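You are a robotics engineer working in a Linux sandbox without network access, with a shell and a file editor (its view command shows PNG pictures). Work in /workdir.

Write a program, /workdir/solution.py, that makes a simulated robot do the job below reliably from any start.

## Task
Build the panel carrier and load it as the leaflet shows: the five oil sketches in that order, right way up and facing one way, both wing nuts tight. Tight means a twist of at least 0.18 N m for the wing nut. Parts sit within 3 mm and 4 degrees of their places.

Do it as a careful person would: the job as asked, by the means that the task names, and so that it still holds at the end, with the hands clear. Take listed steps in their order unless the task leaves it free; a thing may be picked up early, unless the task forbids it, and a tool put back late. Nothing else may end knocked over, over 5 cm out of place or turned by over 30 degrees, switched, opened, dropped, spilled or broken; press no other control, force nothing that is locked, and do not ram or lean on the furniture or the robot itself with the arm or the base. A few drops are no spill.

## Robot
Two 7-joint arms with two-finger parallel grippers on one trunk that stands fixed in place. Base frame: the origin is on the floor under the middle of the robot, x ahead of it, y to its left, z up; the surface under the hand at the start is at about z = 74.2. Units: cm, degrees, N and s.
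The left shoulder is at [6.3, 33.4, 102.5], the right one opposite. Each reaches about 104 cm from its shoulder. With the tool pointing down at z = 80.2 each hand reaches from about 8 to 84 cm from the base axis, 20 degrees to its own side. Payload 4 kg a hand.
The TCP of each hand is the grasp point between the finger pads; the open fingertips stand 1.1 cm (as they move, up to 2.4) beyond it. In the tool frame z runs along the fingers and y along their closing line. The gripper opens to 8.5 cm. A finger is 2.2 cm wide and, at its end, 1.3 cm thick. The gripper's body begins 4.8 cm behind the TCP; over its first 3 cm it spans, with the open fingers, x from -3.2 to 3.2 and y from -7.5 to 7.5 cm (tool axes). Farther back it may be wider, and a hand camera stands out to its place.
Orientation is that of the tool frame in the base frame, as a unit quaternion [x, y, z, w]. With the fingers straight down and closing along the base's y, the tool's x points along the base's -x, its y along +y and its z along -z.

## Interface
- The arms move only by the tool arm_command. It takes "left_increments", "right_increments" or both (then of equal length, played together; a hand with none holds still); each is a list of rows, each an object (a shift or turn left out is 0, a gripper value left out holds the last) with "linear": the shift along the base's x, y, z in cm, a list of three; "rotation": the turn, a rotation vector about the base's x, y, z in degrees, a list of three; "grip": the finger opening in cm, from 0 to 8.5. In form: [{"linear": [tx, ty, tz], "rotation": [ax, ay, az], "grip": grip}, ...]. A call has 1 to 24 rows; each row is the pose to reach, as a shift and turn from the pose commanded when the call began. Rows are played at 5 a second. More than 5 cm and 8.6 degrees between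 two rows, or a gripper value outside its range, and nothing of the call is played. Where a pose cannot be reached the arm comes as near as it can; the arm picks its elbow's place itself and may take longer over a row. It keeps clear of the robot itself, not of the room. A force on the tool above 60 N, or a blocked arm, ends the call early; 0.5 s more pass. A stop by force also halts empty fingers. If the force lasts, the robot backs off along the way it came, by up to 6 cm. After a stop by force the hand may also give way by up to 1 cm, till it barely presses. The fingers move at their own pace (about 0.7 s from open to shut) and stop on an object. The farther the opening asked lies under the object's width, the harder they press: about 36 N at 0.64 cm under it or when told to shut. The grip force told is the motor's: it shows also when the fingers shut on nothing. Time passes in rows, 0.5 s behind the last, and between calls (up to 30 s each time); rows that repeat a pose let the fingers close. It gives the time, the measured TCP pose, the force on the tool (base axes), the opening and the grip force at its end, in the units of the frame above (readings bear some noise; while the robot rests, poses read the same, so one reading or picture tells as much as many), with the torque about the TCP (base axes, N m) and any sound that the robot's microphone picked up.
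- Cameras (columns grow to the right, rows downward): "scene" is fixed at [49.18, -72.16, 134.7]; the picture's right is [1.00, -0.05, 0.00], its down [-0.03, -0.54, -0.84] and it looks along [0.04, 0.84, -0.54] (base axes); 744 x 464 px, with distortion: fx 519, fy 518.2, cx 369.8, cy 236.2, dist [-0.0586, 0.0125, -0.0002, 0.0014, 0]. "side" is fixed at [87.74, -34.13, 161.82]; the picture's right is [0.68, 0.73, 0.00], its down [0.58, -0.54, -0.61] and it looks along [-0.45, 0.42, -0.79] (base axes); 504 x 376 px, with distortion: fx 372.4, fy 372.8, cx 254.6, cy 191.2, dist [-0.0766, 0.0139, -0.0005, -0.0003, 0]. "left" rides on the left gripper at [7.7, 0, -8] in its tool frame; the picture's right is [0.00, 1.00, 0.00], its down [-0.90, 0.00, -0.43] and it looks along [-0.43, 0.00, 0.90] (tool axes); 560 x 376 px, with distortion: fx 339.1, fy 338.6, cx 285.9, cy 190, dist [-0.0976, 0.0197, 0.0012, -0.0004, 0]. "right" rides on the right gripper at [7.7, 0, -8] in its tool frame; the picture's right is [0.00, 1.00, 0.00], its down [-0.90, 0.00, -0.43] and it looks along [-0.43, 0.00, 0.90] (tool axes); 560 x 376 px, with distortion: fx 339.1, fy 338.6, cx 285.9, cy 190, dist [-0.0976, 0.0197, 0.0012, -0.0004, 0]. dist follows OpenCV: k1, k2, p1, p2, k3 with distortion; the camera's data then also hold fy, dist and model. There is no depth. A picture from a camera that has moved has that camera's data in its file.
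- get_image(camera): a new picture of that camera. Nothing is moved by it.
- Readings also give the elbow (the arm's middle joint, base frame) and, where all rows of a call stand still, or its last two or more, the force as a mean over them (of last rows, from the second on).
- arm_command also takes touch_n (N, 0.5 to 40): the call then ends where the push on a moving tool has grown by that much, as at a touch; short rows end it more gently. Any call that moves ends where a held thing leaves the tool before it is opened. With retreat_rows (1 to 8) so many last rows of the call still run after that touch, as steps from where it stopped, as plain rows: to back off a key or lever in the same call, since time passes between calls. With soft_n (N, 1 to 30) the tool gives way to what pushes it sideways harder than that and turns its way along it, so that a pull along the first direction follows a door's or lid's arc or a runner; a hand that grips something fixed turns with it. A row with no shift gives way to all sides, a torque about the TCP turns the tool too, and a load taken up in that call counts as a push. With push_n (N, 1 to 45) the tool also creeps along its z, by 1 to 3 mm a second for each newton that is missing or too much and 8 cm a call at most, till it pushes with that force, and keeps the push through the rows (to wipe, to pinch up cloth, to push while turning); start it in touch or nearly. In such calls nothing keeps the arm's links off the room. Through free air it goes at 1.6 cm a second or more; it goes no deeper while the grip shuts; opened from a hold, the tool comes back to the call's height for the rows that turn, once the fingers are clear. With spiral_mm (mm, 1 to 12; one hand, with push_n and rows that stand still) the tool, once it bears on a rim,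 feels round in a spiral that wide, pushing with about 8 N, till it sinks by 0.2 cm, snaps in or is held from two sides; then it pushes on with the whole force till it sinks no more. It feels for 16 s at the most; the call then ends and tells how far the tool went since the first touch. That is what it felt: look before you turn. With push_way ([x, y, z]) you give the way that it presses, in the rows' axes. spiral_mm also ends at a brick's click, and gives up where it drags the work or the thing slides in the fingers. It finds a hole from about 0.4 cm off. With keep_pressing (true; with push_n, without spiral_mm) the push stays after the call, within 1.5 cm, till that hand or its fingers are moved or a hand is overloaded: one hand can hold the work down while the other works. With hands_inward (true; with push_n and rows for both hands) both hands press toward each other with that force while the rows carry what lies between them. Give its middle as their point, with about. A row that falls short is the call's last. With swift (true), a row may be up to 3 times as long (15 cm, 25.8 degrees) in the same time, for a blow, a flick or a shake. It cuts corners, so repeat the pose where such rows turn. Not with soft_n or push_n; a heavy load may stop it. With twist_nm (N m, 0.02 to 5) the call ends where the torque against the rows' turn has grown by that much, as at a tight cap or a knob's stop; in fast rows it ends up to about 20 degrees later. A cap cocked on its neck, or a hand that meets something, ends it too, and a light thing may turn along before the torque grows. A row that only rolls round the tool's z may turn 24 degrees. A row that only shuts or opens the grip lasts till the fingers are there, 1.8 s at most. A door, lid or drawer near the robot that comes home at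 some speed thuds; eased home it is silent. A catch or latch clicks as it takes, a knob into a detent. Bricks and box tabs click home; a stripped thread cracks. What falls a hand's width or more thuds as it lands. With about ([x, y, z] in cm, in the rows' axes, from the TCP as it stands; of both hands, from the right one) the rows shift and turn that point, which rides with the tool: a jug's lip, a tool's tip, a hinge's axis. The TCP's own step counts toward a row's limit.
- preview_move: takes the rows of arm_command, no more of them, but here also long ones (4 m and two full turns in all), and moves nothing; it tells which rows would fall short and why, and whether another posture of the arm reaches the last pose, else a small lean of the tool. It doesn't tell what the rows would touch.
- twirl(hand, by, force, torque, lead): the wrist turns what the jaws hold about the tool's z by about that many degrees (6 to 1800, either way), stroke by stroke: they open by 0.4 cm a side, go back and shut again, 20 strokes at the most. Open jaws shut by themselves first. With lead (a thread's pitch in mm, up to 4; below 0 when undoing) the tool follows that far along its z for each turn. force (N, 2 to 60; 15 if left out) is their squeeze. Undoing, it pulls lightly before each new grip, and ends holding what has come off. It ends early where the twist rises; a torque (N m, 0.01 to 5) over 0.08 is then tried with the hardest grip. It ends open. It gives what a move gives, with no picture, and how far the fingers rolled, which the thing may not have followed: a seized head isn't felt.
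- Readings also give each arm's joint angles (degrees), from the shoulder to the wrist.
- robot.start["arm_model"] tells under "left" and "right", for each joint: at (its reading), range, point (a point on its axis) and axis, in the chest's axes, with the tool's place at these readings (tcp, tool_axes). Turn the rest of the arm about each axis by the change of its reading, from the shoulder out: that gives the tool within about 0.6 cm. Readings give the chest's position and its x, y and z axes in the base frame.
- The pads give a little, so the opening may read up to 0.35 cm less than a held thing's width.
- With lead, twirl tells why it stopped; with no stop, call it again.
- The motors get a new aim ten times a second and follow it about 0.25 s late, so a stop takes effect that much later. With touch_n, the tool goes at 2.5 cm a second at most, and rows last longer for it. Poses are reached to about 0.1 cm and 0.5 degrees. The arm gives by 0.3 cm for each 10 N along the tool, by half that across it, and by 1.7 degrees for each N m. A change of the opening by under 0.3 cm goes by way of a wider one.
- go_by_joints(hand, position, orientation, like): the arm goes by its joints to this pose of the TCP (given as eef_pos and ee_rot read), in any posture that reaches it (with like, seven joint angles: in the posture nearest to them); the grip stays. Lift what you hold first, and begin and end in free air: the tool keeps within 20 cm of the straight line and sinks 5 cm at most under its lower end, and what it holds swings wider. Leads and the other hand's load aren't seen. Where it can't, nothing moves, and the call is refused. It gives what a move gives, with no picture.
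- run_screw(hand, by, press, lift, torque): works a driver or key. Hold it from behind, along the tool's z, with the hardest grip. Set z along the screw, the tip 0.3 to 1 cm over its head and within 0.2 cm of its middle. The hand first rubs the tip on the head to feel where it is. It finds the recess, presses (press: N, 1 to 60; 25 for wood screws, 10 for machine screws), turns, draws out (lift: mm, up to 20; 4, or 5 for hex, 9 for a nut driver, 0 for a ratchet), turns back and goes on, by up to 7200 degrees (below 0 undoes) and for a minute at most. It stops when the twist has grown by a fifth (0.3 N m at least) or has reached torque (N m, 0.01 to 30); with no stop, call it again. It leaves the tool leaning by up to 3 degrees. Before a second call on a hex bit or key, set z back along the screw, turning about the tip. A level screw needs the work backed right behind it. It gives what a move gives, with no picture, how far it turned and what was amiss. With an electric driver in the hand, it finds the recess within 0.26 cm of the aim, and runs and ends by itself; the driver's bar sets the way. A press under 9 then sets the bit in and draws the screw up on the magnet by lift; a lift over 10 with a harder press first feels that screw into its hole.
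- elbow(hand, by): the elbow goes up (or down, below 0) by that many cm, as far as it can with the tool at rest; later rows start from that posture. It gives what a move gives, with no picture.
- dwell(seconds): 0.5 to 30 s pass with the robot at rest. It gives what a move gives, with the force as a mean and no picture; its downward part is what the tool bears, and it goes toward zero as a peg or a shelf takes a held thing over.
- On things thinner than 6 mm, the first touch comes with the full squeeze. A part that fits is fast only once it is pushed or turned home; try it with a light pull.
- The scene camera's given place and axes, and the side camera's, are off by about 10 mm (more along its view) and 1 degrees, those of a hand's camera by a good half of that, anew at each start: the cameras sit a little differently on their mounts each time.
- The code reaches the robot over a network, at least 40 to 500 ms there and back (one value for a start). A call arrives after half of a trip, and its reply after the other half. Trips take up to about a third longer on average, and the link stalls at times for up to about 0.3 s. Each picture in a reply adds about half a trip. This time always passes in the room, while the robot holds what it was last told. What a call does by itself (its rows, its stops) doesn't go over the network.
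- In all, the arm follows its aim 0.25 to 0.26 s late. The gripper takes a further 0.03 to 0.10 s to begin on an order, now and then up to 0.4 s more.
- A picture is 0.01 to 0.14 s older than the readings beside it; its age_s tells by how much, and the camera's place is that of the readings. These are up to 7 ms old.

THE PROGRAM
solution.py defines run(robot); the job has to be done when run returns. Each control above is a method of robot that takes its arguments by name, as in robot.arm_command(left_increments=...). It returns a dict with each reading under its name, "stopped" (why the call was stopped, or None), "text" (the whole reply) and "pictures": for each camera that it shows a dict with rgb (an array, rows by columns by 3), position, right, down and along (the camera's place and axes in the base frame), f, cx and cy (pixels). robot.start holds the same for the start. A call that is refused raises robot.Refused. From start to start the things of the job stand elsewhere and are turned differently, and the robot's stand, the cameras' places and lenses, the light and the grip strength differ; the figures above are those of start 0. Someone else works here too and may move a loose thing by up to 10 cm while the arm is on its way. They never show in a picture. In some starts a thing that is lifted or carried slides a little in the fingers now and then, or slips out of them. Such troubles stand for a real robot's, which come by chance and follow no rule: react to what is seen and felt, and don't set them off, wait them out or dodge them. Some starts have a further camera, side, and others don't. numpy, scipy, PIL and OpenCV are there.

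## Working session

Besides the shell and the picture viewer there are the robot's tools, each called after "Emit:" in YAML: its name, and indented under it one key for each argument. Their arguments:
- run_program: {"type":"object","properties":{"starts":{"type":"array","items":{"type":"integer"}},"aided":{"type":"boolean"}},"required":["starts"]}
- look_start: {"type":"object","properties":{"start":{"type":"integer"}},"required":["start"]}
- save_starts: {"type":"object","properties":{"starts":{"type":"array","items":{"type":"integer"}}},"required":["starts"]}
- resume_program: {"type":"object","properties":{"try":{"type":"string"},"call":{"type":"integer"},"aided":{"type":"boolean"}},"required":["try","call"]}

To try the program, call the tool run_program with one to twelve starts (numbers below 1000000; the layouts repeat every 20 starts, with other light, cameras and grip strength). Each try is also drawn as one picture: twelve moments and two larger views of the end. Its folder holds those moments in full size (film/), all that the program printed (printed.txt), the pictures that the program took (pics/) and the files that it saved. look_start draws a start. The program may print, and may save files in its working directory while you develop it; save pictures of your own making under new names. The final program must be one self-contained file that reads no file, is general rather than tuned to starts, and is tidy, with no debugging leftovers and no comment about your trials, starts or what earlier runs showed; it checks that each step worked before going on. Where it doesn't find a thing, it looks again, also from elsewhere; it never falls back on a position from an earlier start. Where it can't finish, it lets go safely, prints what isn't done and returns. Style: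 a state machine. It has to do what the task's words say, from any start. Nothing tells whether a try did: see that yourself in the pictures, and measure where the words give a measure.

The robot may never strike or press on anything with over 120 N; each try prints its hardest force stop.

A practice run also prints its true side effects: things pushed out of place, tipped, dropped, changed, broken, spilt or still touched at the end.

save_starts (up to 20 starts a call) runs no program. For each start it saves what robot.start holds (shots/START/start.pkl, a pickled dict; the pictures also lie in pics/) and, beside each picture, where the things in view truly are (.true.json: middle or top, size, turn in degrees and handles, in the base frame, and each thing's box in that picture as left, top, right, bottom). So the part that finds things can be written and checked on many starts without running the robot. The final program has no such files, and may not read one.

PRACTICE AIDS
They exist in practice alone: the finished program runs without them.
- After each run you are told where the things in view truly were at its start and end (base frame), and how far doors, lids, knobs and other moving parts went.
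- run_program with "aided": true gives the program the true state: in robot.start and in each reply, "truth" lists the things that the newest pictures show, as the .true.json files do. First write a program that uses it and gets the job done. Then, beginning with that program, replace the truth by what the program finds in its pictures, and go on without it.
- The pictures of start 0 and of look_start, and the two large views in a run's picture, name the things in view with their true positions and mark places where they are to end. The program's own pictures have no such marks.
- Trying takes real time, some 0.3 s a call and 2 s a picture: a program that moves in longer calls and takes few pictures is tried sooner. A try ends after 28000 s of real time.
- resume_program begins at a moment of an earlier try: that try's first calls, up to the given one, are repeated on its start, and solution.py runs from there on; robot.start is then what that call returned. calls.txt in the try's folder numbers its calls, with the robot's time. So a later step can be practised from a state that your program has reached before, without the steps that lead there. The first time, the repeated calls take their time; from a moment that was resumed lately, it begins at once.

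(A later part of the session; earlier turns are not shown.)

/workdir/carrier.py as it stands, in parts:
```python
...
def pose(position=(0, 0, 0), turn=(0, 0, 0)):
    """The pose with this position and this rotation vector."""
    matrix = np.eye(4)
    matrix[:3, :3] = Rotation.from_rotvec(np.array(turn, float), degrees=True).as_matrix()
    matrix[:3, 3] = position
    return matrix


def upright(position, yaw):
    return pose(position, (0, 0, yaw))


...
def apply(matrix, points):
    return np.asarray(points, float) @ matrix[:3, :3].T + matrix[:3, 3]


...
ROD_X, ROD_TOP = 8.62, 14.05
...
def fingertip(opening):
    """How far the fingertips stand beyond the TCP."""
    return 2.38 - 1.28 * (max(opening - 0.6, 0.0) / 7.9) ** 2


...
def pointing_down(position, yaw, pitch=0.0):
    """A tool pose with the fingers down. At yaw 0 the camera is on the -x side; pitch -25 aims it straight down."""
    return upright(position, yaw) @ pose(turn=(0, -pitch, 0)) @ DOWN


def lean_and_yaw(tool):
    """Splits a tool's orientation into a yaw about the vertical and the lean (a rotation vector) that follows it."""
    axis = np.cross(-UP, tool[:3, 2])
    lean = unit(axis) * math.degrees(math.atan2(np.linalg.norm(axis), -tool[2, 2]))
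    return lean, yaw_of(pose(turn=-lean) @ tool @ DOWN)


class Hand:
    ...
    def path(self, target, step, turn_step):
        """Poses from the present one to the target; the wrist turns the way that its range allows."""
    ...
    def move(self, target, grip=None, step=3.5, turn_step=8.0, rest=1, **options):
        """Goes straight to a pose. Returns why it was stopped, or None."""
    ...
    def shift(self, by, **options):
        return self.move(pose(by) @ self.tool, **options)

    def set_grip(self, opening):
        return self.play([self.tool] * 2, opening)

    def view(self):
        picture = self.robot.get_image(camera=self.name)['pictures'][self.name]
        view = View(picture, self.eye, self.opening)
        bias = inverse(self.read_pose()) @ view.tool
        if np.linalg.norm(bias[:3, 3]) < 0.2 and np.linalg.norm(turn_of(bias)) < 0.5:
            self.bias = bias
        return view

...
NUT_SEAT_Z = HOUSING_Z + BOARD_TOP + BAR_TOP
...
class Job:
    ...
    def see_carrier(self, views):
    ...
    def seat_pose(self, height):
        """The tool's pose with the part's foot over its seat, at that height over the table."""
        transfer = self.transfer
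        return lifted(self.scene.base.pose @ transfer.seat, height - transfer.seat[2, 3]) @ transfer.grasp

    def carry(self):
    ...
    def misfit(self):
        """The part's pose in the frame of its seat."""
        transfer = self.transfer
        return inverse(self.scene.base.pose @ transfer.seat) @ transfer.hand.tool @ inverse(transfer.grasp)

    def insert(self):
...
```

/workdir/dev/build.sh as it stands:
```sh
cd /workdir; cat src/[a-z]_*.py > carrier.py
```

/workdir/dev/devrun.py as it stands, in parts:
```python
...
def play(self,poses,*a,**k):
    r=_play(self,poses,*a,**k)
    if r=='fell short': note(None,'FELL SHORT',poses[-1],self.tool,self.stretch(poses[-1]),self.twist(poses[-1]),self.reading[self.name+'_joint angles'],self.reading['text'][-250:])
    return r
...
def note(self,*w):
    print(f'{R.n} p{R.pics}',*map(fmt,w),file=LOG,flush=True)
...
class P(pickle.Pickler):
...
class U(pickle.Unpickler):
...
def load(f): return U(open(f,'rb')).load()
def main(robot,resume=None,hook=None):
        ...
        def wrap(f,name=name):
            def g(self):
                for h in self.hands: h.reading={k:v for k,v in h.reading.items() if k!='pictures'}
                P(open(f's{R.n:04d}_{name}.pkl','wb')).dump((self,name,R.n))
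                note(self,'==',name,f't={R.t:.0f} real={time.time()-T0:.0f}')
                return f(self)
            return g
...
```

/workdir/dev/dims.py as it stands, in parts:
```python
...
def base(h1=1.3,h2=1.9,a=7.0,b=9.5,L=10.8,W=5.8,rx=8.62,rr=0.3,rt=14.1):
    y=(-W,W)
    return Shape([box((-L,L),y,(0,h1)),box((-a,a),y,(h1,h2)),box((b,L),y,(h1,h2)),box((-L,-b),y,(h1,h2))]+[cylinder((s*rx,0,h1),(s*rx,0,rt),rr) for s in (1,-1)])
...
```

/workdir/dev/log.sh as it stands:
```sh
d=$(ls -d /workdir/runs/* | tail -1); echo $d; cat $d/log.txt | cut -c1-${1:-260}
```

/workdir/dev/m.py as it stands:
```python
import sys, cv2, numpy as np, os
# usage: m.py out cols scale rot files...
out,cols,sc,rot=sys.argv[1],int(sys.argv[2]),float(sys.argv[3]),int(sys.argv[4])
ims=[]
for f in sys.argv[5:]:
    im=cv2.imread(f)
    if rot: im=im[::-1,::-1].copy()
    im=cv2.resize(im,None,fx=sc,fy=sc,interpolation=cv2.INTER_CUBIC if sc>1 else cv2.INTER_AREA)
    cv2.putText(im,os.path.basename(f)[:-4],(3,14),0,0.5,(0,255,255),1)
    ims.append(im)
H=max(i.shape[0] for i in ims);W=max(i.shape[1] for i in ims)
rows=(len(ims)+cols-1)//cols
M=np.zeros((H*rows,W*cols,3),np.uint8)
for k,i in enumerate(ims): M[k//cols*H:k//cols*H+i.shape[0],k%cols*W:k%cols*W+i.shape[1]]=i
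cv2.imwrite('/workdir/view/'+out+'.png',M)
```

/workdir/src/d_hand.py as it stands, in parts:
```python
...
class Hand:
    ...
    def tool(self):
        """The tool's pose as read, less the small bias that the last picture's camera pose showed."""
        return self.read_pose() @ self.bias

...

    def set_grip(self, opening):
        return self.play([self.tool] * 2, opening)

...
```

View /workdir/view/a.png

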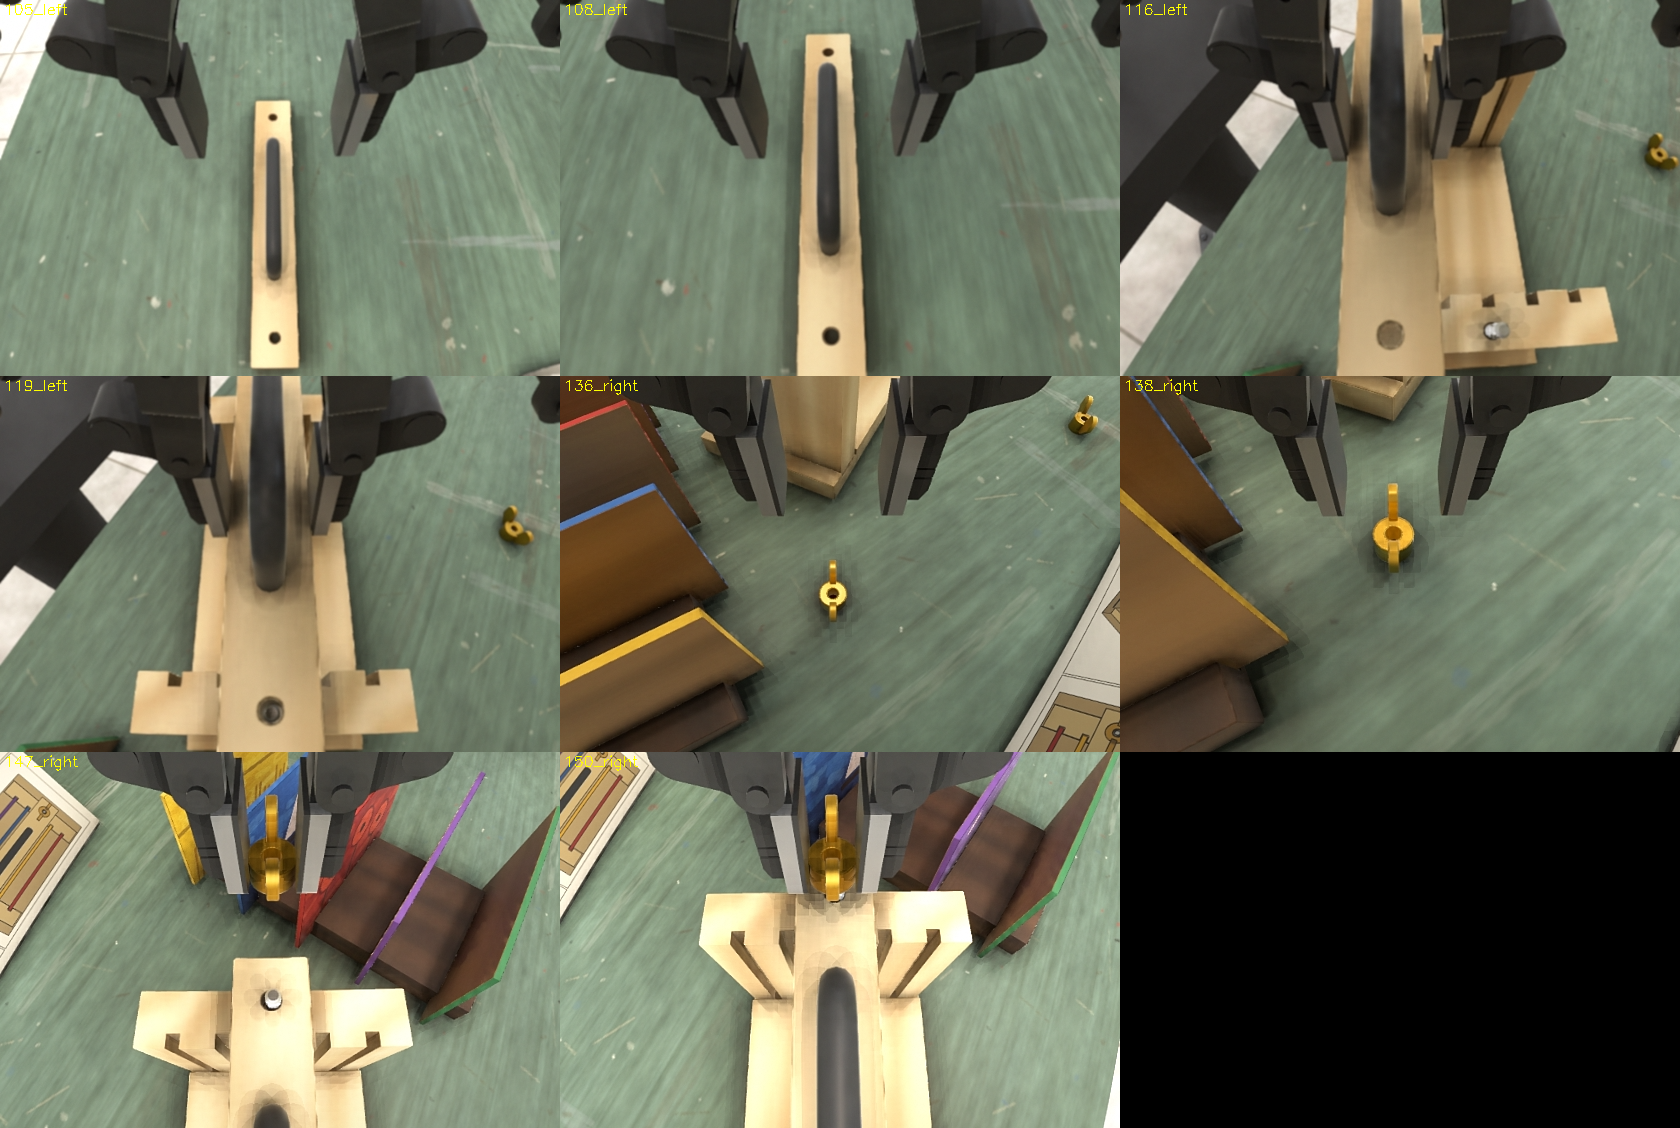

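```bash
cd /workdir; cat > solution.py <<'E'
import sys
sys.path.insert(0,'/workdir/dev')
import devrun, carrier
from carrier import *
def hook(job,state):
    job.see_held=lambda v:None
    job.carry()
    del job.see_held
    h=job.transfer.hand; n=h.name
    def log(w,st): job.note(w,(st or '')[:90],job.misfit(),h.force,h.reading[n+'_wrist_torque'],h.opening,h.reading.get('sound'),[k for k in h.reading if 'sound' in k or 'heard' in k])
    h.move(job.seat_pose(ROD_TOP+0.3)); log('hover',None)
    h.move(job.seat_pose(ROD_TOP+0.25)); log('hover',None)
    log('down',h.shift((0,0,-1.0),step=0.1,touch_n=2.5)); h.view()
    devrun.P(open('nut.pkl','wb')).dump((job,'insert',job.robot.n))
    log('spiral',h.play([h.tool]*4,push_n=5,spiral_mm=2)); print(h.reading['text'][-400:]); h.view()
    def turn(by,**k):
        T=h.tool; m=math.ceil(abs(by)/15); return h.play([pose(T[:3,3],(0,0,by*(i+1)/m))@pose(-T[:3,3])@T for i in range(m)],**k)
    for k in range(4):
        log('turn',turn(-45,push_n=4,twist_nm=0.3))
    h.view()
    log('pull',h.shift((0,0,0.5),step=0.1,touch_n=2.5))
    h.view()
def run(robot):
    devrun.main(robot,'/workdir/runs/011_start1/s0115_carry.pkl',hook)
E
```

```text
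(no output)
```

Emit:
resume_program:
  try: "runs/011_start1"
  call: 115

```text
start 1: the program ran to its end; ended at 243 s after 0 calls; force stops 0; side effects: carrier nut is still touched; picture: runs/012_start1/film.png
truly, at the start (base frame, cm): carrier base middle [45.4, -1.4, 81.3], turned -64.0 degrees; grooved end board middle [36.0, 27.0, 79.6], turned 64.0 degrees; grooved end board middle [36.7, 36.2, 79.6], turned -109.0 degrees; purple oil sketch middle [44.6, -23.6, 79.8], turned -99.0 degrees; blue oil sketch middle [55.7, -25.4, 79.8], turned -99.0 degrees; green oil sketch middle [39.1, -22.8, 79.8], turned -99.0 degrees; yellow oil sketch middle [61.2, -26.2, 79.8], turned -99.0 degrees; red oil sketch middle [50.2, -24.5, 79.8], turned -99.0 degrees; carrying handle middle [52.5, 31.5, 76.7], turned -90.0 degrees; wing nut middle [62.2, 14.0, 75.3], turned -51.0 degrees; wing nut middle [61.5, -13.1, 75.3], turned -37.0 degrees; slotted drying stand middle [50.2, -24.5, 75.4], turned -99.0 degrees; leaflet middle [81.7, 0.9, 87.5], turned -79.0 degrees
truly, at the end (base frame, cm): carrier base middle [45.5, -1.3, 81.3], turned -63.0 degrees; grooved end board middle [41.9, 6.0, 81.0], turned 117.0 degrees; grooved end board middle [49.2, -8.6, 81.0], turned -63.0 degrees; purple oil sketch middle [44.6, -23.6, 79.8], turned -99.0 degrees; blue oil sketch middle [55.7, -25.4, 79.8], turned -99.0 degrees; green oil sketch middle [39.1, -22.8, 79.8], turned -99.0 degrees; yellow oil sketch middle [61.2, -26.2, 79.8], turned -99.0 degrees; red oil sketch middle [50.2, -24.5, 79.8], turned -99.0 degrees; carrying handle middle [45.6, -1.3, 88.9], turned -63.0 degrees; wing nut middle [62.2, 14.0, 75.3], turned -51.0 degrees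; wing nut middle [61.5, -13.1, 77.8], turned -37.0 degrees; slotted drying stand middle [50.2, -24.5, 75.4], turned -99.0 degrees; leaflet middle [81.7, 0.9, 87.5], turned -79.0 degrees
```

```bash
sh /workdir/dev/log.sh; cd /workdir; d=$(ls -d runs/* | tail -1);  python dev/m.py a 2 1 1 $(ls $d/pics/*.png | tail -4)
```

```text
/workdir/runs/012_start1
115 p0 resume diff [0.06 0.02 0.02 | -0.1 0.0 -0.5]
115 p0 resume diff [0.03 -0.01 0.22 | -0.1 0.4 -0.0]
Traceback (most recent call last):
  File "/workdir/dev/devrun.py", line 56, in main
    if hook: hook(job,state)
             ~~~~^^^^^^^^^^^
  File "solution.py", line 7, in hook
    job.carry()
    ~~~~~~~~~^^
  File "/workdir/dev/devrun.py", line 50, in g
    P(open(f's{R.n:04d}_{name}.pkl','wb')).dump((self,name,R.n))
    ~~~~~~~~~~~~~~~~~~~~~~~~~~~~~~~~~~~~~~~~~~~^^^^^^^^^^^^^^^^^
AttributeError: Can't get local object 'hook.<locals>.<lambda>'
115 p0 == end t=0 real=64ls: cannot access 'runs/012_start1/pics/*.png': No such file or directory
Traceback (most recent call last):
  File "/workdir/dev/m.py", line 11, in <module>
    H=max(i.shape[0] for i in ims);W=max(i.shape[1] for i in ims)
ValueError: max() iterable argument is empty
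```

```bash
cd /workdir; sed -i 's/    job.see_held=lambda v:None/    Job.see_held=lambda s,v:None/; /del job.see_held/d' solution.py
```

```text
(no output)
```

Emit:
resume_program:
  try: "runs/011_start1"
  call: 115

```text
start 1: the program ran to its end; ended at 289 s after 20 calls; force stops 0; side effects: carrier nut is still touched; picture: runs/013_start1/film.png
truly, at the start (base frame, cm): carrier base middle [45.4, -1.4, 81.3], turned -64.0 degrees; grooved end board middle [36.0, 27.0, 79.6], turned 64.0 degrees; grooved end board middle [36.7, 36.2, 79.6], turned -109.0 degrees; purple oil sketch middle [44.6, -23.6, 79.8], turned -99.0 degrees; blue oil sketch middle [55.7, -25.4, 79.8], turned -99.0 degrees; green oil sketch middle [39.1, -22.8, 79.8], turned -99.0 degrees; yellow oil sketch middle [61.2, -26.2, 79.8], turned -99.0 degrees; red oil sketch middle [50.2, -24.5, 79.8], turned -99.0 degrees; carrying handle middle [52.5, 31.5, 76.7], turned -90.0 degrees; wing nut middle [62.2, 14.0, 75.3], turned -51.0 degrees; wing nut middle [61.5, -13.1, 75.3], turned -37.0 degrees; slotted drying stand middle [50.2, -24.5, 75.4], turned -99.0 degrees; leaflet middle [81.7, 0.9, 87.5], turned -79.0 degrees
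truly, at the end (base frame, cm): carrier base middle [45.6, -1.3, 81.3], turned -64.0 degrees; grooved end board middle [42.0, 6.0, 80.9], turned 116.0 degrees; grooved end board middle [49.3, -8.6, 81.0], turned -64.0 degrees; purple oil sketch middle [44.6, -23.6, 79.8], turned -99.0 degrees; blue oil sketch middle [55.7, -25.4, 79.8], turned -99.0 degrees; green oil sketch middle [39.1, -22.8, 79.8], turned -99.0 degrees; yellow oil sketch middle [61.2, -26.2, 79.8], turned -99.0 degrees; red oil sketch middle [50.2, -24.5, 79.8], turned -99.0 degrees; carrying handle middle [45.6, -1.3, 88.9], turned -64.0 degrees; wing nut middle [62.2, 14.0, 75.3], turned -51.0 degrees; wing nut middle [49.4, -9.0, 89.3], turned -62.0 degrees; slotted drying stand middle [50.2, -24.5, 75.4], turned -99.0 degrees; leaflet middle [81.7, 0.9, 87.5], turned -79.0 degrees
ue: [-0.1, 0.01, -0.01]
right_width: 1.67
right_grasp_force: 34.0
right_joint angles: [5.6, 38.6, -39.0, 86.8, 25.3, 63.9, 65.9]
right_elbow: [31.75, -31.11, 135.86]
right joints allow a turn about the tool's z of: [310.0, -140.0]
the right tool went since the first touch: [0.01, 0.0, -0.07]
chest position: [-0.0, 0.01, 102.47]
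chest axes: [[1.0, 0.0, 0.0001], [0.0, 1.0, 0.0], [-0.0001, 0.0, 1.0]]
```

```bash
sh /workdir/dev/log.sh; cd /workdir; d=$(ls -d runs/* | tail -1);  python dev/m.py a 4 0.7 1 $(ls $d/pics/*.png | tail -4)
```

```text
/workdir/runs/013_start1
115 p0 resume diff [0.06 0.02 0.02 | -0.1 0.0 -0.5]
115 p0 resume diff [0.03 -0.01 0.22 | -0.1 0.4 -0.0]
115 p0 == carry t=0 real=1
119 p1 carrier [0.00 0.12 -0.02 | -0.0 0.2 -0.1] 0.76 624
122 p2 carrier [-0.02 -0.01 0.02 | -0.0 0.2 -0.0] 0.75 1329
123 p2 hover  [-0.01 -0.04 1.16 | -0.0 -0.1 0.1] [-1.5 -0.2 -0.1] [0.01, 0.03, -0.01] 1.67 None []
124 p2 hover  [-0.02 -0.05 0.99 | -0.5 -0.2 0.1] [-1.8 -1.2 -1.8] [-0.02, 0.04, 0.01] 1.67 None []
125 p2 down stopped in row 4 (right hand): the force on the tool changed by as much as was asked; the  [-0.01 0.02 1.01 | -0.2 -0.1 0.1] [-0.5  0.4  0.3] [-0.01, 0.1, 0.02] 1.67 None []
127 p3 spiral  [-0.02 0.04 0.90 | -0.1 -0.0 -0.8] [-0.42 -0.93  4.75] [-0.1, 0.01, -0.01] 1.67 None []
129 p4 turn  [0.04 0.06 0.90 | 0.5 0.6 -45.0] [-0.1 -0.2  2. ] [-0.02, 0.0, 0.01] 1.67 None []
130 p4 turn  [0.09 0.01 0.89 | 0.6 0.5 -89.8] [ 0.1 -1.6  3.6] [-0.04, 0.01, 0.03] 1.67 None []
131 p4 turn  [0.11 -0.04 0.86 | 0.6 0.6 -134.9] [-0.6 -3.2  3.3] [0.02, -0.01, 0.03] 1.67 None []
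132 p4 turn  [0.06 -0.07 0.85 | -0.5 -0.8 180.0] [-0.5 -2.9  4.1] [-0.01, 0.01, 0.0] 1.67 None []
134 p5 pull stopped in row 4 (right hand): the force on the tool changed by as much as was asked; the  [-0.03 -0.02 0.86 | -0.7 -1.0 180.0] [-0.2 -3.1  1.1] [-0.07, -0.08, 0.01] 1.67 None []
135 p6 == end t=289 real=85
```

```bash
cd /workdir; python - <<'E'
import pickle
s=pickle.load(open('shots/0/start.pkl','rb')); print(s['arm_model']['right']['range'])
E
cat > solution.py <<'E'
import sys
sys.path.insert(0,'/workdir/dev')
import devrun, carrier
from carrier import *
def hook(job,state):
    h=job.transfer.hand; n=h.name
    def log(w,st): job.note(w,(st or '')[:70],job.misfit(),h.force,h.reading[n+'_wrist_torque'],h.opening,h.reading[n+'_joint angles'][6],f't={job.robot.t}')
    rod=apply(job.scene.base.pose,(8.62,0,0)); z=job.scene.table_z+NUT_SEAT_Z+0.35+fingertip(1.7)
    yaw0=lean_and_yaw(h.tool)[1]+180
    at=lambda yaw,dz=0:pointing_down((rod[0],rod[1],z+dz),yaw)
    for k in range(22):
        h.set_grip(2.6)
        y=lean_and_yaw(h.tool)[1]
        st=h.play([at(y,3.1)]+[at(y+22.5*(i+1),3.1) for i in range(8)]+[at(y+180,3.1),at(y+180,1.5),at(y+180,0),at(y+180,0)])
        if st: log('back',st); break
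        T=h.tool; y=lean_and_yaw(T)[1]
        h.set_grip(0)
        st=h.play([at(y-15*(i+1),-0.004*i) for i in range(12)],twist_nm=0.1); log('stroke',st)
        if st: break
    h.view()
    for k in range(16):
        y=lean_and_yaw(h.tool)[1]
        st=h.play([at(y-5)]*3); log('step',st)
        if abs(h.reading[n+'_wrist_torque'][2])>0.4: break
    print(h.reading['text'][-300:])
    h.view(); h.set_grip(2.6); h.shift((0,0,6)); job.see_carrier([h.view()])
def run(robot):
    devrun.main(robot,'/workdir/runs/013_start1/nut.pkl',hook)
E
```

```text
[[-175.0, 175.0], [-126.0, 126.0], [-175.0, 175.0], [2.0, 145.0], [-175.0, 175.0], [-117.0, 117.0], [-175.0, 175.0]]
```

Emit:
resume_program:
  try: "runs/013_start1"
  call: 134

```text
start 1: the program ran to its end; ended at 296 s after 4 calls; force stops 0; side effects: carrier nut is still touched; picture: runs/014_start1/film.png
truly, at the start (base frame, cm): carrier base middle [45.4, -1.4, 81.3], turned -64.0 degrees; grooved end board middle [36.0, 27.0, 79.6], turned 64.0 degrees; grooved end board middle [36.7, 36.2, 79.6], turned -109.0 degrees; purple oil sketch middle [44.6, -23.6, 79.8], turned -99.0 degrees; blue oil sketch middle [55.7, -25.4, 79.8], turned -99.0 degrees; green oil sketch middle [39.1, -22.8, 79.8], turned -99.0 degrees; yellow oil sketch middle [61.2, -26.2, 79.8], turned -99.0 degrees; red oil sketch middle [50.2, -24.5, 79.8], turned -99.0 degrees; carrying handle middle [52.5, 31.5, 76.7], turned -90.0 degrees; wing nut middle [62.2, 14.0, 75.3], turned -51.0 degrees; wing nut middle [61.5, -13.1, 75.3], turned -37.0 degrees; slotted drying stand middle [50.2, -24.5, 75.4], turned -99.0 degrees; leaflet middle [81.7, 0.9, 87.5], turned -79.0 degrees
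truly, at the end (base frame, cm): carrier base middle [45.6, -1.3, 81.3], turned -63.0 degrees; grooved end board middle [41.9, 6.0, 81.0], turned 117.0 degrees; grooved end board middle [49.3, -8.6, 81.0], turned -63.0 degrees; purple oil sketch middle [44.6, -23.6, 79.8], turned -99.0 degrees; blue oil sketch middle [55.7, -25.4, 79.8], turned -99.0 degrees; green oil sketch middle [39.1, -22.8, 79.8], turned -99.0 degrees; yellow oil sketch middle [61.2, -26.2, 79.8], turned -99.0 degrees; red oil sketch middle [50.2, -24.5, 79.8], turned -99.0 degrees; carrying handle middle [45.6, -1.4, 88.9], turned -63.0 degrees; wing nut middle [62.2, 14.0, 75.3], turned -51.0 degrees; wing nut middle [49.4, -9.0, 89.3], turned -64.0 degrees; slotted drying stand middle [50.2, -24.5, 75.4], turned -99.0 degrees; leaflet middle [81.7, 0.9, 87.5], turned -79.0 degrees
```

```bash
sh /workdir/dev/log.sh; cd /workdir; d=$(ls -d runs/* | tail -1);  python dev/m.py a 3 0.8 1 $(ls $d/pics/*.png | tail -3)
```

```text
/workdir/runs/014_start1
126 p0 resume diff [-0.30 -0.08 0.15 | 1.1 -0.6 -179.7]
126 p0 resume diff [-0.00 0.01 -0.01 | 0.0 -0.0 -0.0]
Traceback (most recent call last):
  File "/workdir/dev/devrun.py", line 56, in main
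    if hook: hook(job,state)
             ~~~~^^^^^^^^^^^
  File "solution.py", line 18, in hook
    st=h.play([at(y-15*(i+1),-0.004*i) for i in range(12)],twist_nm=0.1); log('stroke',st)
  File "/workdir/dev/devrun.py", line 8, in play
    r=_play(self,poses,*a,**k)
  File "/workdir/carrier.py", line 693, in play
    self.reading = self.robot.arm_command(**{self.name + '_increments': rows}, **options)
                   ~~~~~~~~~~~~~~~~~~~~~~^^^^^^^^^^^^^^^^^^^^^^^^^^^^^^^^^^^^^^^^^^^^^^^^
  File "/workdir/dev/devrun.py", line 18, in g
    r=f(**kw); s.n+=1; s.t=r.get('t',s.t); s.pics+=k=='get_image'
Refused: row 1 steps farther than a row can; nothing moved
129 p0 == end t=296 real=91ls: cannot access 'runs/014_start1/pics/*.png': No such file or directory
Traceback (most recent call last):
  File "/workdir/dev/m.py", line 11, in <module>
    H=max(i.shape[0] for i in ims);W=max(i.shape[1] for i in ims)
ValueError: max() iterable argument is empty
```

```bash
cd /workdir; python - <<'E'
s=open('src/d_hand.py').read()
s=s.replace('''    def set_grip(self''','''    def roll(self, by, step, **options):
        """Turns the downward tool about the vertical, counterclockwise from above for by > 0."""
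        count = math.ceil(abs(by) / step)
        return self.play([self.tool @ upright((0, 0, 0), -by * (k + 1) / count) for k in range(count)], **options)

    def set_grip(self''')
open('src/d_hand.py','w').write(s)
s=open('solution.py').read()
s=s.replace("st=h.play([at(y-15*(i+1),-0.004*i) for i in range(12)],twist_nm=0.1)","st=h.roll(-180,15,twist_nm=0.1)")
s=s.replace("st=h.play([at(y-5)]*3)","st=h.play([h.tool@upright((0,0,0),5)]*3)")
open('solution.py','w').write(s)
E
sh dev/build.sh
```

```text
(no output)
```

Emit:
resume_program:
  try: "runs/013_start1"
  call: 134

```text
start 1: the program ran to its end; ended at 337 s after 29 calls; force stops 0; side effects: none; picture: runs/015_start1/film.png
truly, at the start (base frame, cm): carrier base middle [45.4, -1.4, 81.3], turned -64.0 degrees; grooved end board middle [36.0, 27.0, 79.6], turned 64.0 degrees; grooved end board middle [36.7, 36.2, 79.6], turned -109.0 degrees; purple oil sketch middle [44.6, -23.6, 79.8], turned -99.0 degrees; blue oil sketch middle [55.7, -25.4, 79.8], turned -99.0 degrees; green oil sketch middle [39.1, -22.8, 79.8], turned -99.0 degrees; yellow oil sketch middle [61.2, -26.2, 79.8], turned -99.0 degrees; red oil sketch middle [50.2, -24.5, 79.8], turned -99.0 degrees; carrying handle middle [52.5, 31.5, 76.7], turned -90.0 degrees; wing nut middle [62.2, 14.0, 75.3], turned -51.0 degrees; wing nut middle [61.5, -13.1, 75.3], turned -37.0 degrees; slotted drying stand middle [50.2, -24.5, 75.4], turned -99.0 degrees; leaflet middle [81.7, 0.9, 87.5], turned -79.0 degrees
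truly, at the end (base frame, cm): carrier base middle [45.4, -1.2, 81.3], turned -64.0 degrees; grooved end board middle [41.9, 6.2, 81.0], turned 116.0 degrees; grooved end board middle [49.1, -8.5, 81.0], turned -64.0 degrees; purple oil sketch middle [44.6, -23.6, 79.8], turned -99.0 degrees; blue oil sketch middle [55.7, -25.4, 79.8], turned -99.0 degrees; green oil sketch middle [39.1, -22.8, 79.8], turned -99.0 degrees; yellow oil sketch middle [61.2, -26.2, 79.8], turned -99.0 degrees; red oil sketch middle [50.2, -24.5, 79.8], turned -99.0 degrees; carrying handle middle [45.4, -1.2, 88.9], turned -64.0 degrees; wing nut middle [62.2, 14.0, 75.3], turned -51.0 degrees; wing nut middle [49.2, -8.9, 89.2], turned -47.0 degrees; slotted drying stand middle [50.2, -24.5, 75.4], turned -99.0 degrees; leaflet middle [81.7, 0.9, 87.5], turned -79.0 degrees
1.66
right_grasp_force: 33.6
right_joint angles: [28.2, 32.8, -0.8, 89.6, 0.6, 57.1, -77.4]
right_elbow: [26.18, -22.73, 137.57]
right joints allow a turn about the tool's z of: [150.0, -300.0]
chest position: [0.01, 0.0, 102.47]
chest axes: [[1.0, 0.0, 0.0], [0.0, 1.0, 0.0001], [0.0, -0.0001, 1.0]]
```

```bash
sh /workdir/dev/log.sh; cd /workdir; d=$(ls -d runs/* | tail -1);  python dev/m.py a 3 0.8 1 $(ls $d/pics/*.png | tail -3)
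```

```text
/workdir/runs/015_start1
126 p0 resume diff [-0.30 -0.08 0.15 | 1.1 -0.6 -179.7]
126 p0 resume diff [-0.00 0.01 -0.01 | 0.0 -0.0 -0.0]
130 p0 stroke  [0.14 -0.01 -0.01 | 0.4 -1.5 179.8] [ 1.6 -3.2 -0.4] [-0.08, 0.01, 0.05] 1.65 -65.30 t=299.3
134 p0 stroke stopped in row 8 (right hand): the torque grew by the amount asked; th [-0.02 -0.18 -0.06 | -0.1 -0.0 -84.4] [0.  1.2 0.1] [-0.12, 0.0, 0.04] 1.66 -9.30 t=309.0
136 p1 step  [-0.09 -0.16 -0.08 | 0.1 0.1 -89.5] [-1.49 -1.51  0.07] [0.03, -0.01, 0.02] 1.66 -13.70 t=311.0
137 p1 step  [-0.07 -0.16 -0.08 | 0.2 0.2 -94.5] [-0.11 -0.83 -0.02] [0.01, 0.02, 0.01] 1.66 -17.90 t=312.4
138 p1 step  [-0.06 -0.15 -0.08 | 0.1 0.2 -99.4] [-1.42 -2.16  0.78] [0.02, 0.0, 0.0] 1.66 -22.00 t=313.9
139 p1 step  [-0.04 -0.15 -0.08 | 0.1 0.4 -104.7] [ 1.44 -2.13 -0.1 ] [-0.01, 0.01, 0.03] 1.66 -26.40 t=315.4
140 p1 step  [-0.01 -0.17 -0.09 | 0.0 0.2 -109.5] [-0.34 -3.43  0.45] [0.06, -0.03, 0.06] 1.66 -30.60 t=316.8
141 p1 step  [0.00 -0.17 -0.10 | 0.1 0.3 -114.6] [-0.03 -3.37  0.4 ] [0.01, -0.02, 0.02] 1.66 -34.80 t=318.3
142 p1 step  [0.03 -0.17 -0.10 | 0.1 0.4 -119.6] [-0.34 -3.56  0.39] [0.08, -0.01, -0.01] 1.66 -39.10 t=319.8
143 p1 step  [0.05 -0.15 -0.10 | 0.1 0.4 -124.6] [ 1.23 -4.04  0.3 ] [0.04, 0.02, 0.04] 1.66 -43.30 t=321.2
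144 p1 step  [0.04 -0.02 -0.08 | 0.2 0.5 -129.6] [ 1.8  -4.33  0.21] [0.0, -0.02, 0.04] 1.66 -47.70 t=322.7
145 p1 step  [0.03 -0.08 -0.09 | 0.1 0.5 -134.7] [ 0.87 -4.25  0.06] [0.03, 0.0, 0.01] 1.66 -51.90 t=324.2
146 p1 step  [0.05 -0.10 -0.10 | 0.1 0.4 -139.7] [ 1.19 -4.46 -0.08] [-0.02, 0.04, 0.03] 1.66 -56.20 t=325.6
147 p1 step  [0.06 0.02 -0.10 | 0.4 0.5 -144.4] [ 1.08 -3.8  -0.44] [-0.01, -0.02, 0.05] 1.66 -60.40 t=327.1
148 p1 step  [0.05 -0.01 -0.11 | 0.2 0.6 -149.5] [ 0.97 -3.81  0.04] [-0.04, -0.05, 0.0] 1.66 -64.70 t=328.6
149 p1 step  [0.06 -0.02 -0.11 | 0.1 0.8 -154.5] [ 0.81 -3.4  -0.05] [-0.08, -0.03, 0.06] 1.66 -68.80 t=330.1
150 p1 step  [0.06 -0.03 -0.11 | 0.3 0.8 -159.4] [ 1.05 -4.49  0.43] [-0.02, -0.01, 0.06] 1.66 -73.20 t=331.5
151 p1 step  [0.07 -0.04 -0.11 | 0.0 0.9 -164.4] [ 0.82 -3.63 -0.21] [-0.07, 0.05, 0.03] 1.66 -77.40 t=333.0
155 p3 carrier [-0.18 -0.01 -0.07 | 0.2 -0.3 -0.4] 0.65 716
155 p3 == end t=336 real=87
```

```bash
cd /workdir; cat > solution.py <<'E'
import sys
sys.path.insert(0,'/workdir/dev')
import devrun, carrier
from carrier import *
def hook(job,state):
    h=job.transfer.hand; n=h.name
    def log(w,st): job.note(w,(st or '')[:18],job.misfit(),h.force,h.reading[n+'_wrist_torque'],h.opening,f't={job.robot.t}')
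    rod=apply(job.scene.base.pose,(8.62,0,0)); z=job.scene.table_z+NUT_SEAT_Z+0.35+fingertip(1.7)
    at=lambda yaw,dz=0:pointing_down((rod[0],rod[1],z+dz),yaw)
    done=False
    for k in range(22):
        h.set_grip(2.6)
        y=lean_and_yaw(h.tool)[1]
        st=h.play([at(y,3.1)]+[at(y+22.5*(i+1),3.1) for i in range(8)]+[at(y+180,3.1),at(y+180,1.5),at(y+180,0),at(y+180,0)])
        if st: log('back',st); break
        h.set_grip(0)
        end=lean_and_yaw(h.tool)[1]-180
        left=lambda:wrap(lean_and_yaw(h.tool)[1]-end-90)+90
        while left()>5 and not done:
            st=h.roll(-left(),15,twist_nm=0.15); log(f'stroke{k}',st)
            if st:
                for j in range(12):
                    st=h.play([h.tool@upright((0,0,0),5)]*3); log('step',st); q=abs(h.reading[n+'_wrist_torque'][2])
                    done=q>0.36 or j==11
                    if done or (q<0.08 and j>0): break
        if done: break
    print(h.reading['text'][-300:])
    h.view(); h.set_grip(2.6); h.shift((0,0,6)); job.see_carrier([h.view()])
def run(robot):
    devrun.main(robot,'/workdir/runs/013_start1/nut.pkl',hook)
E
```

```text
(no output)
```

Emit:
resume_program:
  try: "runs/013_start1"
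  call: 134

```text
start 1: the program ran to its end; ended at 410 s after 66 calls; force stops 0; side effects: none; picture: runs/016_start1/film.png
truly, at the start (base frame, cm): carrier base middle [45.4, -1.4, 81.3], turned -64.0 degrees; grooved end board middle [36.0, 27.0, 79.6], turned 64.0 degrees; grooved end board middle [36.7, 36.2, 79.6], turned -109.0 degrees; purple oil sketch middle [44.6, -23.6, 79.8], turned -99.0 degrees; blue oil sketch middle [55.7, -25.4, 79.8], turned -99.0 degrees; green oil sketch middle [39.1, -22.8, 79.8], turned -99.0 degrees; yellow oil sketch middle [61.2, -26.2, 79.8], turned -99.0 degrees; red oil sketch middle [50.2, -24.5, 79.8], turned -99.0 degrees; carrying handle middle [52.5, 31.5, 76.7], turned -90.0 degrees; wing nut middle [62.2, 14.0, 75.3], turned -51.0 degrees; wing nut middle [61.5, -13.1, 75.3], turned -37.0 degrees; slotted drying stand middle [50.2, -24.5, 75.4], turned -99.0 degrees; leaflet middle [81.7, 0.9, 87.5], turned -79.0 degrees
truly, at the end (base frame, cm): carrier base middle [48.1, -0.5, 81.3], turned -84.0 degrees; grooved end board middle [47.3, 7.6, 81.0], turned 96.0 degrees; grooved end board middle [49.0, -8.7, 81.0], turned -84.0 degrees; purple oil sketch middle [44.6, -23.6, 79.8], turned -99.0 degrees; blue oil sketch middle [55.7, -25.4, 79.8], turned -99.0 degrees; green oil sketch middle [39.1, -22.8, 79.8], turned -99.0 degrees; yellow oil sketch middle [61.2, -26.2, 79.8], turned -99.0 degrees; red oil sketch middle [50.2, -24.5, 79.8], turned -99.0 degrees; carrying handle middle [48.1, -0.5, 88.9], turned -84.0 degrees; wing nut middle [62.2, 14.0, 75.3], turned -51.0 degrees; wing nut middle [49.0, -9.1, 89.0], turned 5.0 degrees; slotted drying stand middle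 [50.2, -24.5, 75.4], turned -99.0 degrees; leaflet middle [81.7, 0.9, 87.5], turned -79.0 degrees
ght_grasp_force: 34.0
right_joint angles: [19.8, 34.0, -14.3, 89.0, 9.3, 58.3, -54.6]
right_elbow: [28.26, -25.4, 137.35]
right joints allow a turn about the tool's z of: [180.0, -270.0]
chest position: [-0.0, 0.0, 102.47]
chest axes: [[1.0, 0.0, 0.0001], [0.0, 1.0, 0.0001], [-0.0001, -0.0001, 1.0]]
```

```bash
sh /workdir/dev/log.sh; cd /workdir; d=$(ls -d runs/* | tail -1);  python dev/m.py a 3 0.8 1 $(ls $d/pics/*.png | tail -3)
```

```text
/workdir/runs/016_start1
126 p0 resume diff [-0.30 -0.08 0.15 | 1.1 -0.6 -179.7]
126 p0 resume diff [-0.00 0.01 -0.01 | 0.0 -0.0 -0.0]
130 p0 stroke0  [0.22 0.02 -0.03 | -0.1 1.0 -179.9] [ 1.5 -3.7 -0.3] [-0.1, 0.01, 0.05] 1.65 t=299.5
134 p0 stroke1  [-0.31 -0.28 -0.10 | -0.3 -0.6 179.9] [ 0.8 -2.1  0. ] [-0.04, 0.02, 0.05] 1.66 t=310.6
138 p0 stroke2 stopped in row 6 ( [-0.03 -0.25 -0.05 | -0.2 -0.4 -65.4] [ 1.9 -2.9  0. ] [-0.03, -0.11, -0.02] 1.67 t=319.8
139 p0 step  [-0.08 -0.30 -0.08 | -0.2 -0.2 -70.1] [ 0.11 -3.57 -0.1 ] [0.02, 0.0, 0.02] 1.67 t=321.3
140 p0 step  [-0.13 -0.31 -0.08 | -0.3 -0.2 -75.4] [ 1.04 -2.58  0.19] [-0.02, 0.0, 0.0] 1.67 t=322.8
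141 p0 stroke2  [-0.46 -0.29 -0.10 | 1.0 -0.7 179.9] [-0.3  3.   0.2] [-0.06, -0.05, -0.06] 1.62 t=325.1
145 p0 stroke3  [0.01 0.01 0.02 | 0.1 -1.0 179.7] [ 1.4 -3.1  0.3] [-0.03, -0.09, 0.02] 1.54 t=335.7
149 p0 stroke4 stopped in row 5 ( [0.03 -0.13 -0.12 | -0.2 -0.0 -54.4] [-0.4  0.1  0.7] [-0.14, -0.09, -0.06] 1.55 t=345.0
150 p0 step  [0.01 -0.15 -0.12 | -0.2 -0.1 -59.1] [ 0.32 -0.28  0.18] [0.01, -0.04, 0.05] 1.55 t=346.5
151 p0 step  [0.00 -0.15 -0.12 | -0.2 0.0 -64.2] [-2.15  1.37  0.03] [0.0, -0.01, 0.12] 1.55 t=347.9
152 p0 step  [-0.01 -0.17 -0.12 | -0.3 0.0 -69.3] [-2.48  1.43 -0.11] [0.03, -0.04, 0.11] 1.55 t=349.4
153 p0 step  [-0.02 -0.17 -0.12 | -0.3 0.1 -74.5] [-2.59  0.8  -0.09] [-0.07, -0.01, 0.09] 1.55 t=350.9
154 p0 step  [-0.03 -0.17 -0.12 | -0.2 -0.0 -79.2] [-2.69  1.75  0.16] [0.0, -0.05, 0.11] 1.55 t=352.4
155 p0 step  [-0.02 -0.17 -0.13 | -0.3 0.0 -84.5] [-2.21  0.91  0.01] [0.0, -0.04, 0.09] 1.55 t=353.8
156 p0 step  [-0.03 -0.18 -0.13 | -0.3 0.0 -89.4] [-2.5   2.12 -0.6 ] [-0.02, 0.06, -0.03] 1.55 t=355.3
157 p0 stroke4 stopped in row 3 ( [-0.00 -0.17 -0.13 | -0.2 -0.1 -104.5] [-0.7  1.   0. ] [0.01, 0.02, -0.03] 1.55 t=356.7
158 p0 step  [-0.01 -0.17 -0.13 | -0.3 -0.1 -109.4] [-0.03  0.67  0.07] [-0.02, 0.0, 0.0] 1.55 t=358.2
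159 p0 step  [-0.03 -0.18 -0.13 | -0.3 -0.0 -114.3] [ 0.05  0.39 -2.26] [-0.03, -0.01, 0.02] 1.55 t=359.7
160 p0 stroke4 stopped in row 3 ( [-0.05 -0.17 -0.13 | -0.4 0.1 -138.7] [ 0.3 -0.1 -0.9] [-0.03, -0.01, -0.08] 1.55 t=361.2
161 p0 step  [-0.08 -0.25 -0.13 | -0.4 0.2 -143.7] [ 0.03 -1.92  0.29] [0.0, 0.03, 0.08] 1.55 t=362.7
162 p0 step  [-0.09 -0.23 -0.13 | -0.5 0.2 -148.5] [ 0.11 -1.82  0.35] [0.0, 0.0, 0.08] 1.55 t=364.1
163 p0 step  [-0.10 -0.24 -0.13 | -0.5 0.2 -153.4] [-0.27 -0.58  0.11] [-0.04, 0.0, 0.09] 1.55 t=365.6
164 p0 step  [-0.09 -0.23 -0.13 | -0.5 0.3 -158.6] [-0.17 -0.82 -0.04] [-0.04, 0.04, 0.11] 1.55 t=367.1
165 p0 step  [-0.09 -0.24 -0.13 | -0.5 0.3 -163.4] [-0.46 -0.76 -0.15] [0.0, 0.03, 0.14] 1.55 t=368.6
166 p0 step  [-0.10 -0.22 -0.13 | -0.6 0.4 -168.4] [ 0.11 -0.65 -0.35] [0.01, -0.02, 0.14] 1.55 t=370.0
167 p0 step  [-0.09 -0.25 -0.13 | -0.6 0.4 -173.4] [-0.67 -0.37 -0.04] [0.01, 0.0, 0.11] 1.55 t=371.5
168 p0 step  [-0.10 -0.19 -0.12 | -0.8 0.1 -178.6] [-2.91 -1.1   0.32] [-0.01, 0.04, 0.06] 1.55 t=373.0
172 p0 stroke5 stopped in row 4 ( [0.05 -0.10 -0.11 | 0.0 -0.1 -42.6] [ 0.  -0.7  0.2] [-0.02, 0.0, -0.07] 1.56 t=382.4
173 p0 step  [0.05 -0.10 -0.11 | -0.0 -0.1 -47.3] [ 0.51 -0.16 -0.36] [0.01, 0.01, 0.07] 1.56 t=383.9
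174 p0 step  [0.07 -0.11 -0.11 | 0.0 -0.2 -52.0] [ 0.35 -0.3  -0.02] [0.01, 0.0, 0.11] 1.56 t=385.3
175 p0 step  [0.07 -0.12 -0.11 | 0.1 -0.3 -57.2] [ 0.35 -0.08  0.09] [-0.03, -0.01, 0.07] 1.56 t=386.8
176 p0 stroke5 stopped in row 2 ( [0.03 -0.26 -0.11 | -0.1 -0.3 -74.7] [-0.6  1.7 -0.1] [-0.04, 0.05, -0.03] 1.56 t=388.3
177 p0 step  [0.04 -0.26 -0.11 | -0.1 -0.2 -79.5] [-0.07 -0.44  0.08] [0.02, -0.03, 0.07] 1.56 t=389.8
178 p0 step  [0.05 -0.32 -0.12 | -0.1 -0.2 -84.4] [0.5  0.47 0.22] [0.03, -0.02, 0.09] 1.56 t=391.3
179 p0 step  [0.05 -0.33 -0.12 | -0.2 -0.2 -89.4] [-0.08 -0.55  0.27] [-0.01, 0.01, 0.12] 1.56 t=392.7
180 p0 step  [0.04 -0.39 -0.13 | -0.2 -0.2 -94.1] [-1.52 -0.96  0.34] [0.04, 0.0, 0.18] 1.56 t=394.2
181 p0 step  [-0.21 -0.29 -0.12 | -0.2 0.1 -99.3] [-2.    2.35 -0.02] [-0.04, -0.02, 0.14] 1.56 t=395.7
182 p0 step  [-0.10 -0.26 -0.12 | -0.3 0.0 -104.2] [-1.82  2.18 -0.18] [-0.08, 0.0, 0.13] 1.56 t=397.1
183 p0 step  [-0.07 -0.24 -0.12 | -0.3 -0.1 -109.4] [-1.93  1.68  0.21] [-0.04, -0.04, 0.12] 1.56 t=398.6
184 p0 step  [0.02 -0.28 -0.12 | -0.3 -0.0 -114.6] [-0.8   0.42  0.1 ] [-0.02, 0.01, 0.15] 1.56 t=400.1
185 p0 step  [0.01 -0.30 -0.12 | -0.3 -0.0 -119.3] [-0.72  0.01  0.15] [-0.02, -0.02, 0.13] 1.56 t=401.5
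186 p0 step  [0.01 -0.32 -0.12 | -0.3 0.0 -124.4] [-0.28 -0.9   0.48] [-0.02, 0.03, 0.17] 1.56 t=403.0
187 p0 step  [0.01 -0.35 -0.12 | -0.4 0.1 -129.4] [-1.84 -1.99  0.74] [0.01, -0.03, 0.17] 1.56 t=404.5
188 p0 step  [-0.02 -0.37 -0.14 | -0.5 0.0 -134.2] [-2.2  -2.35  0.55] [0.05, -0.04, 0.21] 1.56 t=406.0
192 p2 carrier [-0.12 0.00 -0.13 | -0.1 -0.1 0.6] 0.13 855
Traceback (most recent call last):
  File "/workdir/dev/devrun.py", line 56, in main
    if hook: hook(job,state)
             ~~~~^^^^^^^^^^^
  File "solution.py", line 28, in hook
    h.view(); h.set_grip(2.6); h.shift((0,0,6)); job.see_carrier([h.view()])
                                                 ~~~~~~~~~~~~~~~^^^^^^^^^^^^
  File "/workdir/carrier.py", line 1081, in see_carrier
    raise Setback('the carrier is not where it was')
carrier.Setback: the carrier is not where it was
192 p2 == end t=410 real=275
```

```bash
cd /workdir; ls runs/016_start1/film | tr '\n' ' '; python - <<'E'
import cv2,glob,numpy as np
P=sorted(glob.glob('runs/016_start1/pics/*.png'))
a=[cv2.imread(p)[::-1,::-1] for p in P[-2:]]
a[0]=cv2.resize(a[0][:188,140:420],None,fx=2,fy=2,interpolation=cv2.INTER_CUBIC)
cv2.imwrite('view/a.png',np.hstack(a))
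E
```

```text
00_286s.png 01_306s.png 02_306s.png 03_323s.png 04_341s.png 05_341s.png 06_360s.png 07_360s.png 08_379s.png 09_400s.png 10_400s.png 11_410s.png 
```

View /workdir/view/a.png

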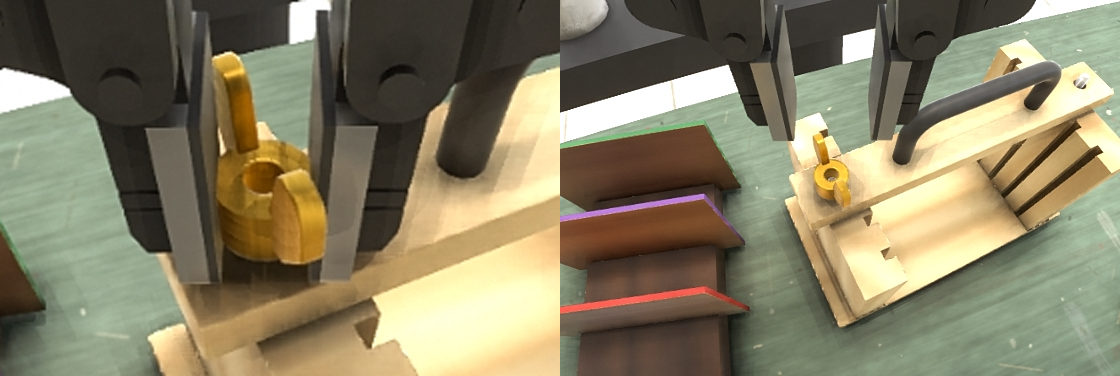

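```bash
cd /workdir; cat > solution.py <<'E'
import sys
sys.path.insert(0,'/workdir/dev')
import devrun, carrier
from carrier import *
def hook(job,state):
    h=job.transfer.hand; n=h.name
    def log(w,st): job.note(w,(st or '')[:18],job.misfit(),h.force,h.reading[n+'_wrist_torque'],h.opening,f't={job.robot.t}')
    rod=apply(job.scene.base.pose,(8.62,0,0)); z=job.scene.table_z+NUT_SEAT_Z+0.85+1.35+fingertip(1.2)
    at=lambda yaw,dz=0:pointing_down((rod[0],rod[1],z+dz),yaw)
    done=False; lag=0
    h.set_grip(2.6); h.move(at(lean_and_yaw(h.tool)[1],1.4)); h.set_grip(1.2)
    for k in range(22):
        y=lean_and_yaw(h.tool)[1]; b=180+lag
        st=h.play([at(y+lag/3),at(y+lag/3,1.4)][not k:]+[at(y+lag/3+(b-lag/3)*(i+1)/9,1.4) for i in range(9)]+[at(y+b,1.4)])
        if k%4==0: h.view()
        st=h.move(at(y+b),step=0.35,touch_n=3)
        if st: log('down',st); break
        lag=21
        end=lean_and_yaw(h.tool)[1]-180-lag
        left=lambda:wrap(lean_and_yaw(h.tool)[1]-end-90)+90
        while left()>5 and not done:
            st=h.roll(-left(),20,twist_nm=0.12); log(f'stroke{k}',st)
            if st:
                for j in range(12):
                    st=h.play([h.tool@upright((0,0,0),5)]*3); log('step',st); q=abs(h.reading[n+'_wrist_torque'][2])
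                    done=q>0.36 or j==11
                    if done or (q<0.08 and j>0): break
        if done: break
        z-=0.05
    print(h.reading['text'][-300:])
    h.view(); h.set_grip(2.6); h.shift((0,0,6)); job.see_carrier([h.view()])
def run(robot):
    devrun.main(robot,'/workdir/runs/013_start1/nut.pkl',hook)
E
```

```text
(no output)
```

Emit:
resume_program:
  try: "runs/013_start1"
  call: 134

```text
start 1: the program ran to its end; ended at 431 s after 60 calls; force stops 0; side effects: none; picture: runs/017_start1/film.png
truly, at the start (base frame, cm): carrier base middle [45.4, -1.4, 81.3], turned -64.0 degrees; grooved end board middle [36.0, 27.0, 79.6], turned 64.0 degrees; grooved end board middle [36.7, 36.2, 79.6], turned -109.0 degrees; purple oil sketch middle [44.6, -23.6, 79.8], turned -99.0 degrees; blue oil sketch middle [55.7, -25.4, 79.8], turned -99.0 degrees; green oil sketch middle [39.1, -22.8, 79.8], turned -99.0 degrees; yellow oil sketch middle [61.2, -26.2, 79.8], turned -99.0 degrees; red oil sketch middle [50.2, -24.5, 79.8], turned -99.0 degrees; carrying handle middle [52.5, 31.5, 76.7], turned -90.0 degrees; wing nut middle [62.2, 14.0, 75.3], turned -51.0 degrees; wing nut middle [61.5, -13.1, 75.3], turned -37.0 degrees; slotted drying stand middle [50.2, -24.5, 75.4], turned -99.0 degrees; leaflet middle [81.7, 0.9, 87.5], turned -79.0 degrees
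truly, at the end (base frame, cm): carrier base middle [50.7, -0.4, 81.3], turned -100.0 degrees; grooved end board middle [52.2, 7.6, 81.0], turned 80.0 degrees; grooved end board middle [49.3, -8.5, 80.9], turned -100.0 degrees; purple oil sketch middle [44.6, -23.6, 79.8], turned -99.0 degrees; blue oil sketch middle [55.7, -25.4, 79.8], turned -99.0 degrees; green oil sketch middle [39.1, -22.8, 79.8], turned -99.0 degrees; yellow oil sketch middle [61.2, -26.2, 79.8], turned -99.0 degrees; red oil sketch middle [50.2, -24.5, 79.8], turned -99.0 degrees; carrying handle middle [50.7, -0.5, 88.9], turned -100.0 degrees; wing nut middle [62.2, 14.0, 75.3], turned -51.0 degrees; wing nut middle [49.2, -8.9, 88.7], turned 36.0 degrees; slotted drying stand middle [50.2, -24.5, 75.4], turned -99.0 degrees; leaflet middle [81.7, 0.9, 87.5], turned -79.0 degrees
.64
right_grasp_force: 12.2
right_joint angles: [9.6, 36.3, -31.4, 87.1, 19.8, 62.3, -38.1]
right_elbow: [30.32, -29.59, 136.6]
right joints allow a turn about the tool's z of: [200.0, -250.0]
chest position: [0.01, 0.02, 102.47]
chest axes: [[1.0, 0.0, 0.0], [0.0, 1.0, -0.0001], [0.0, 0.0001, 1.0]]
```

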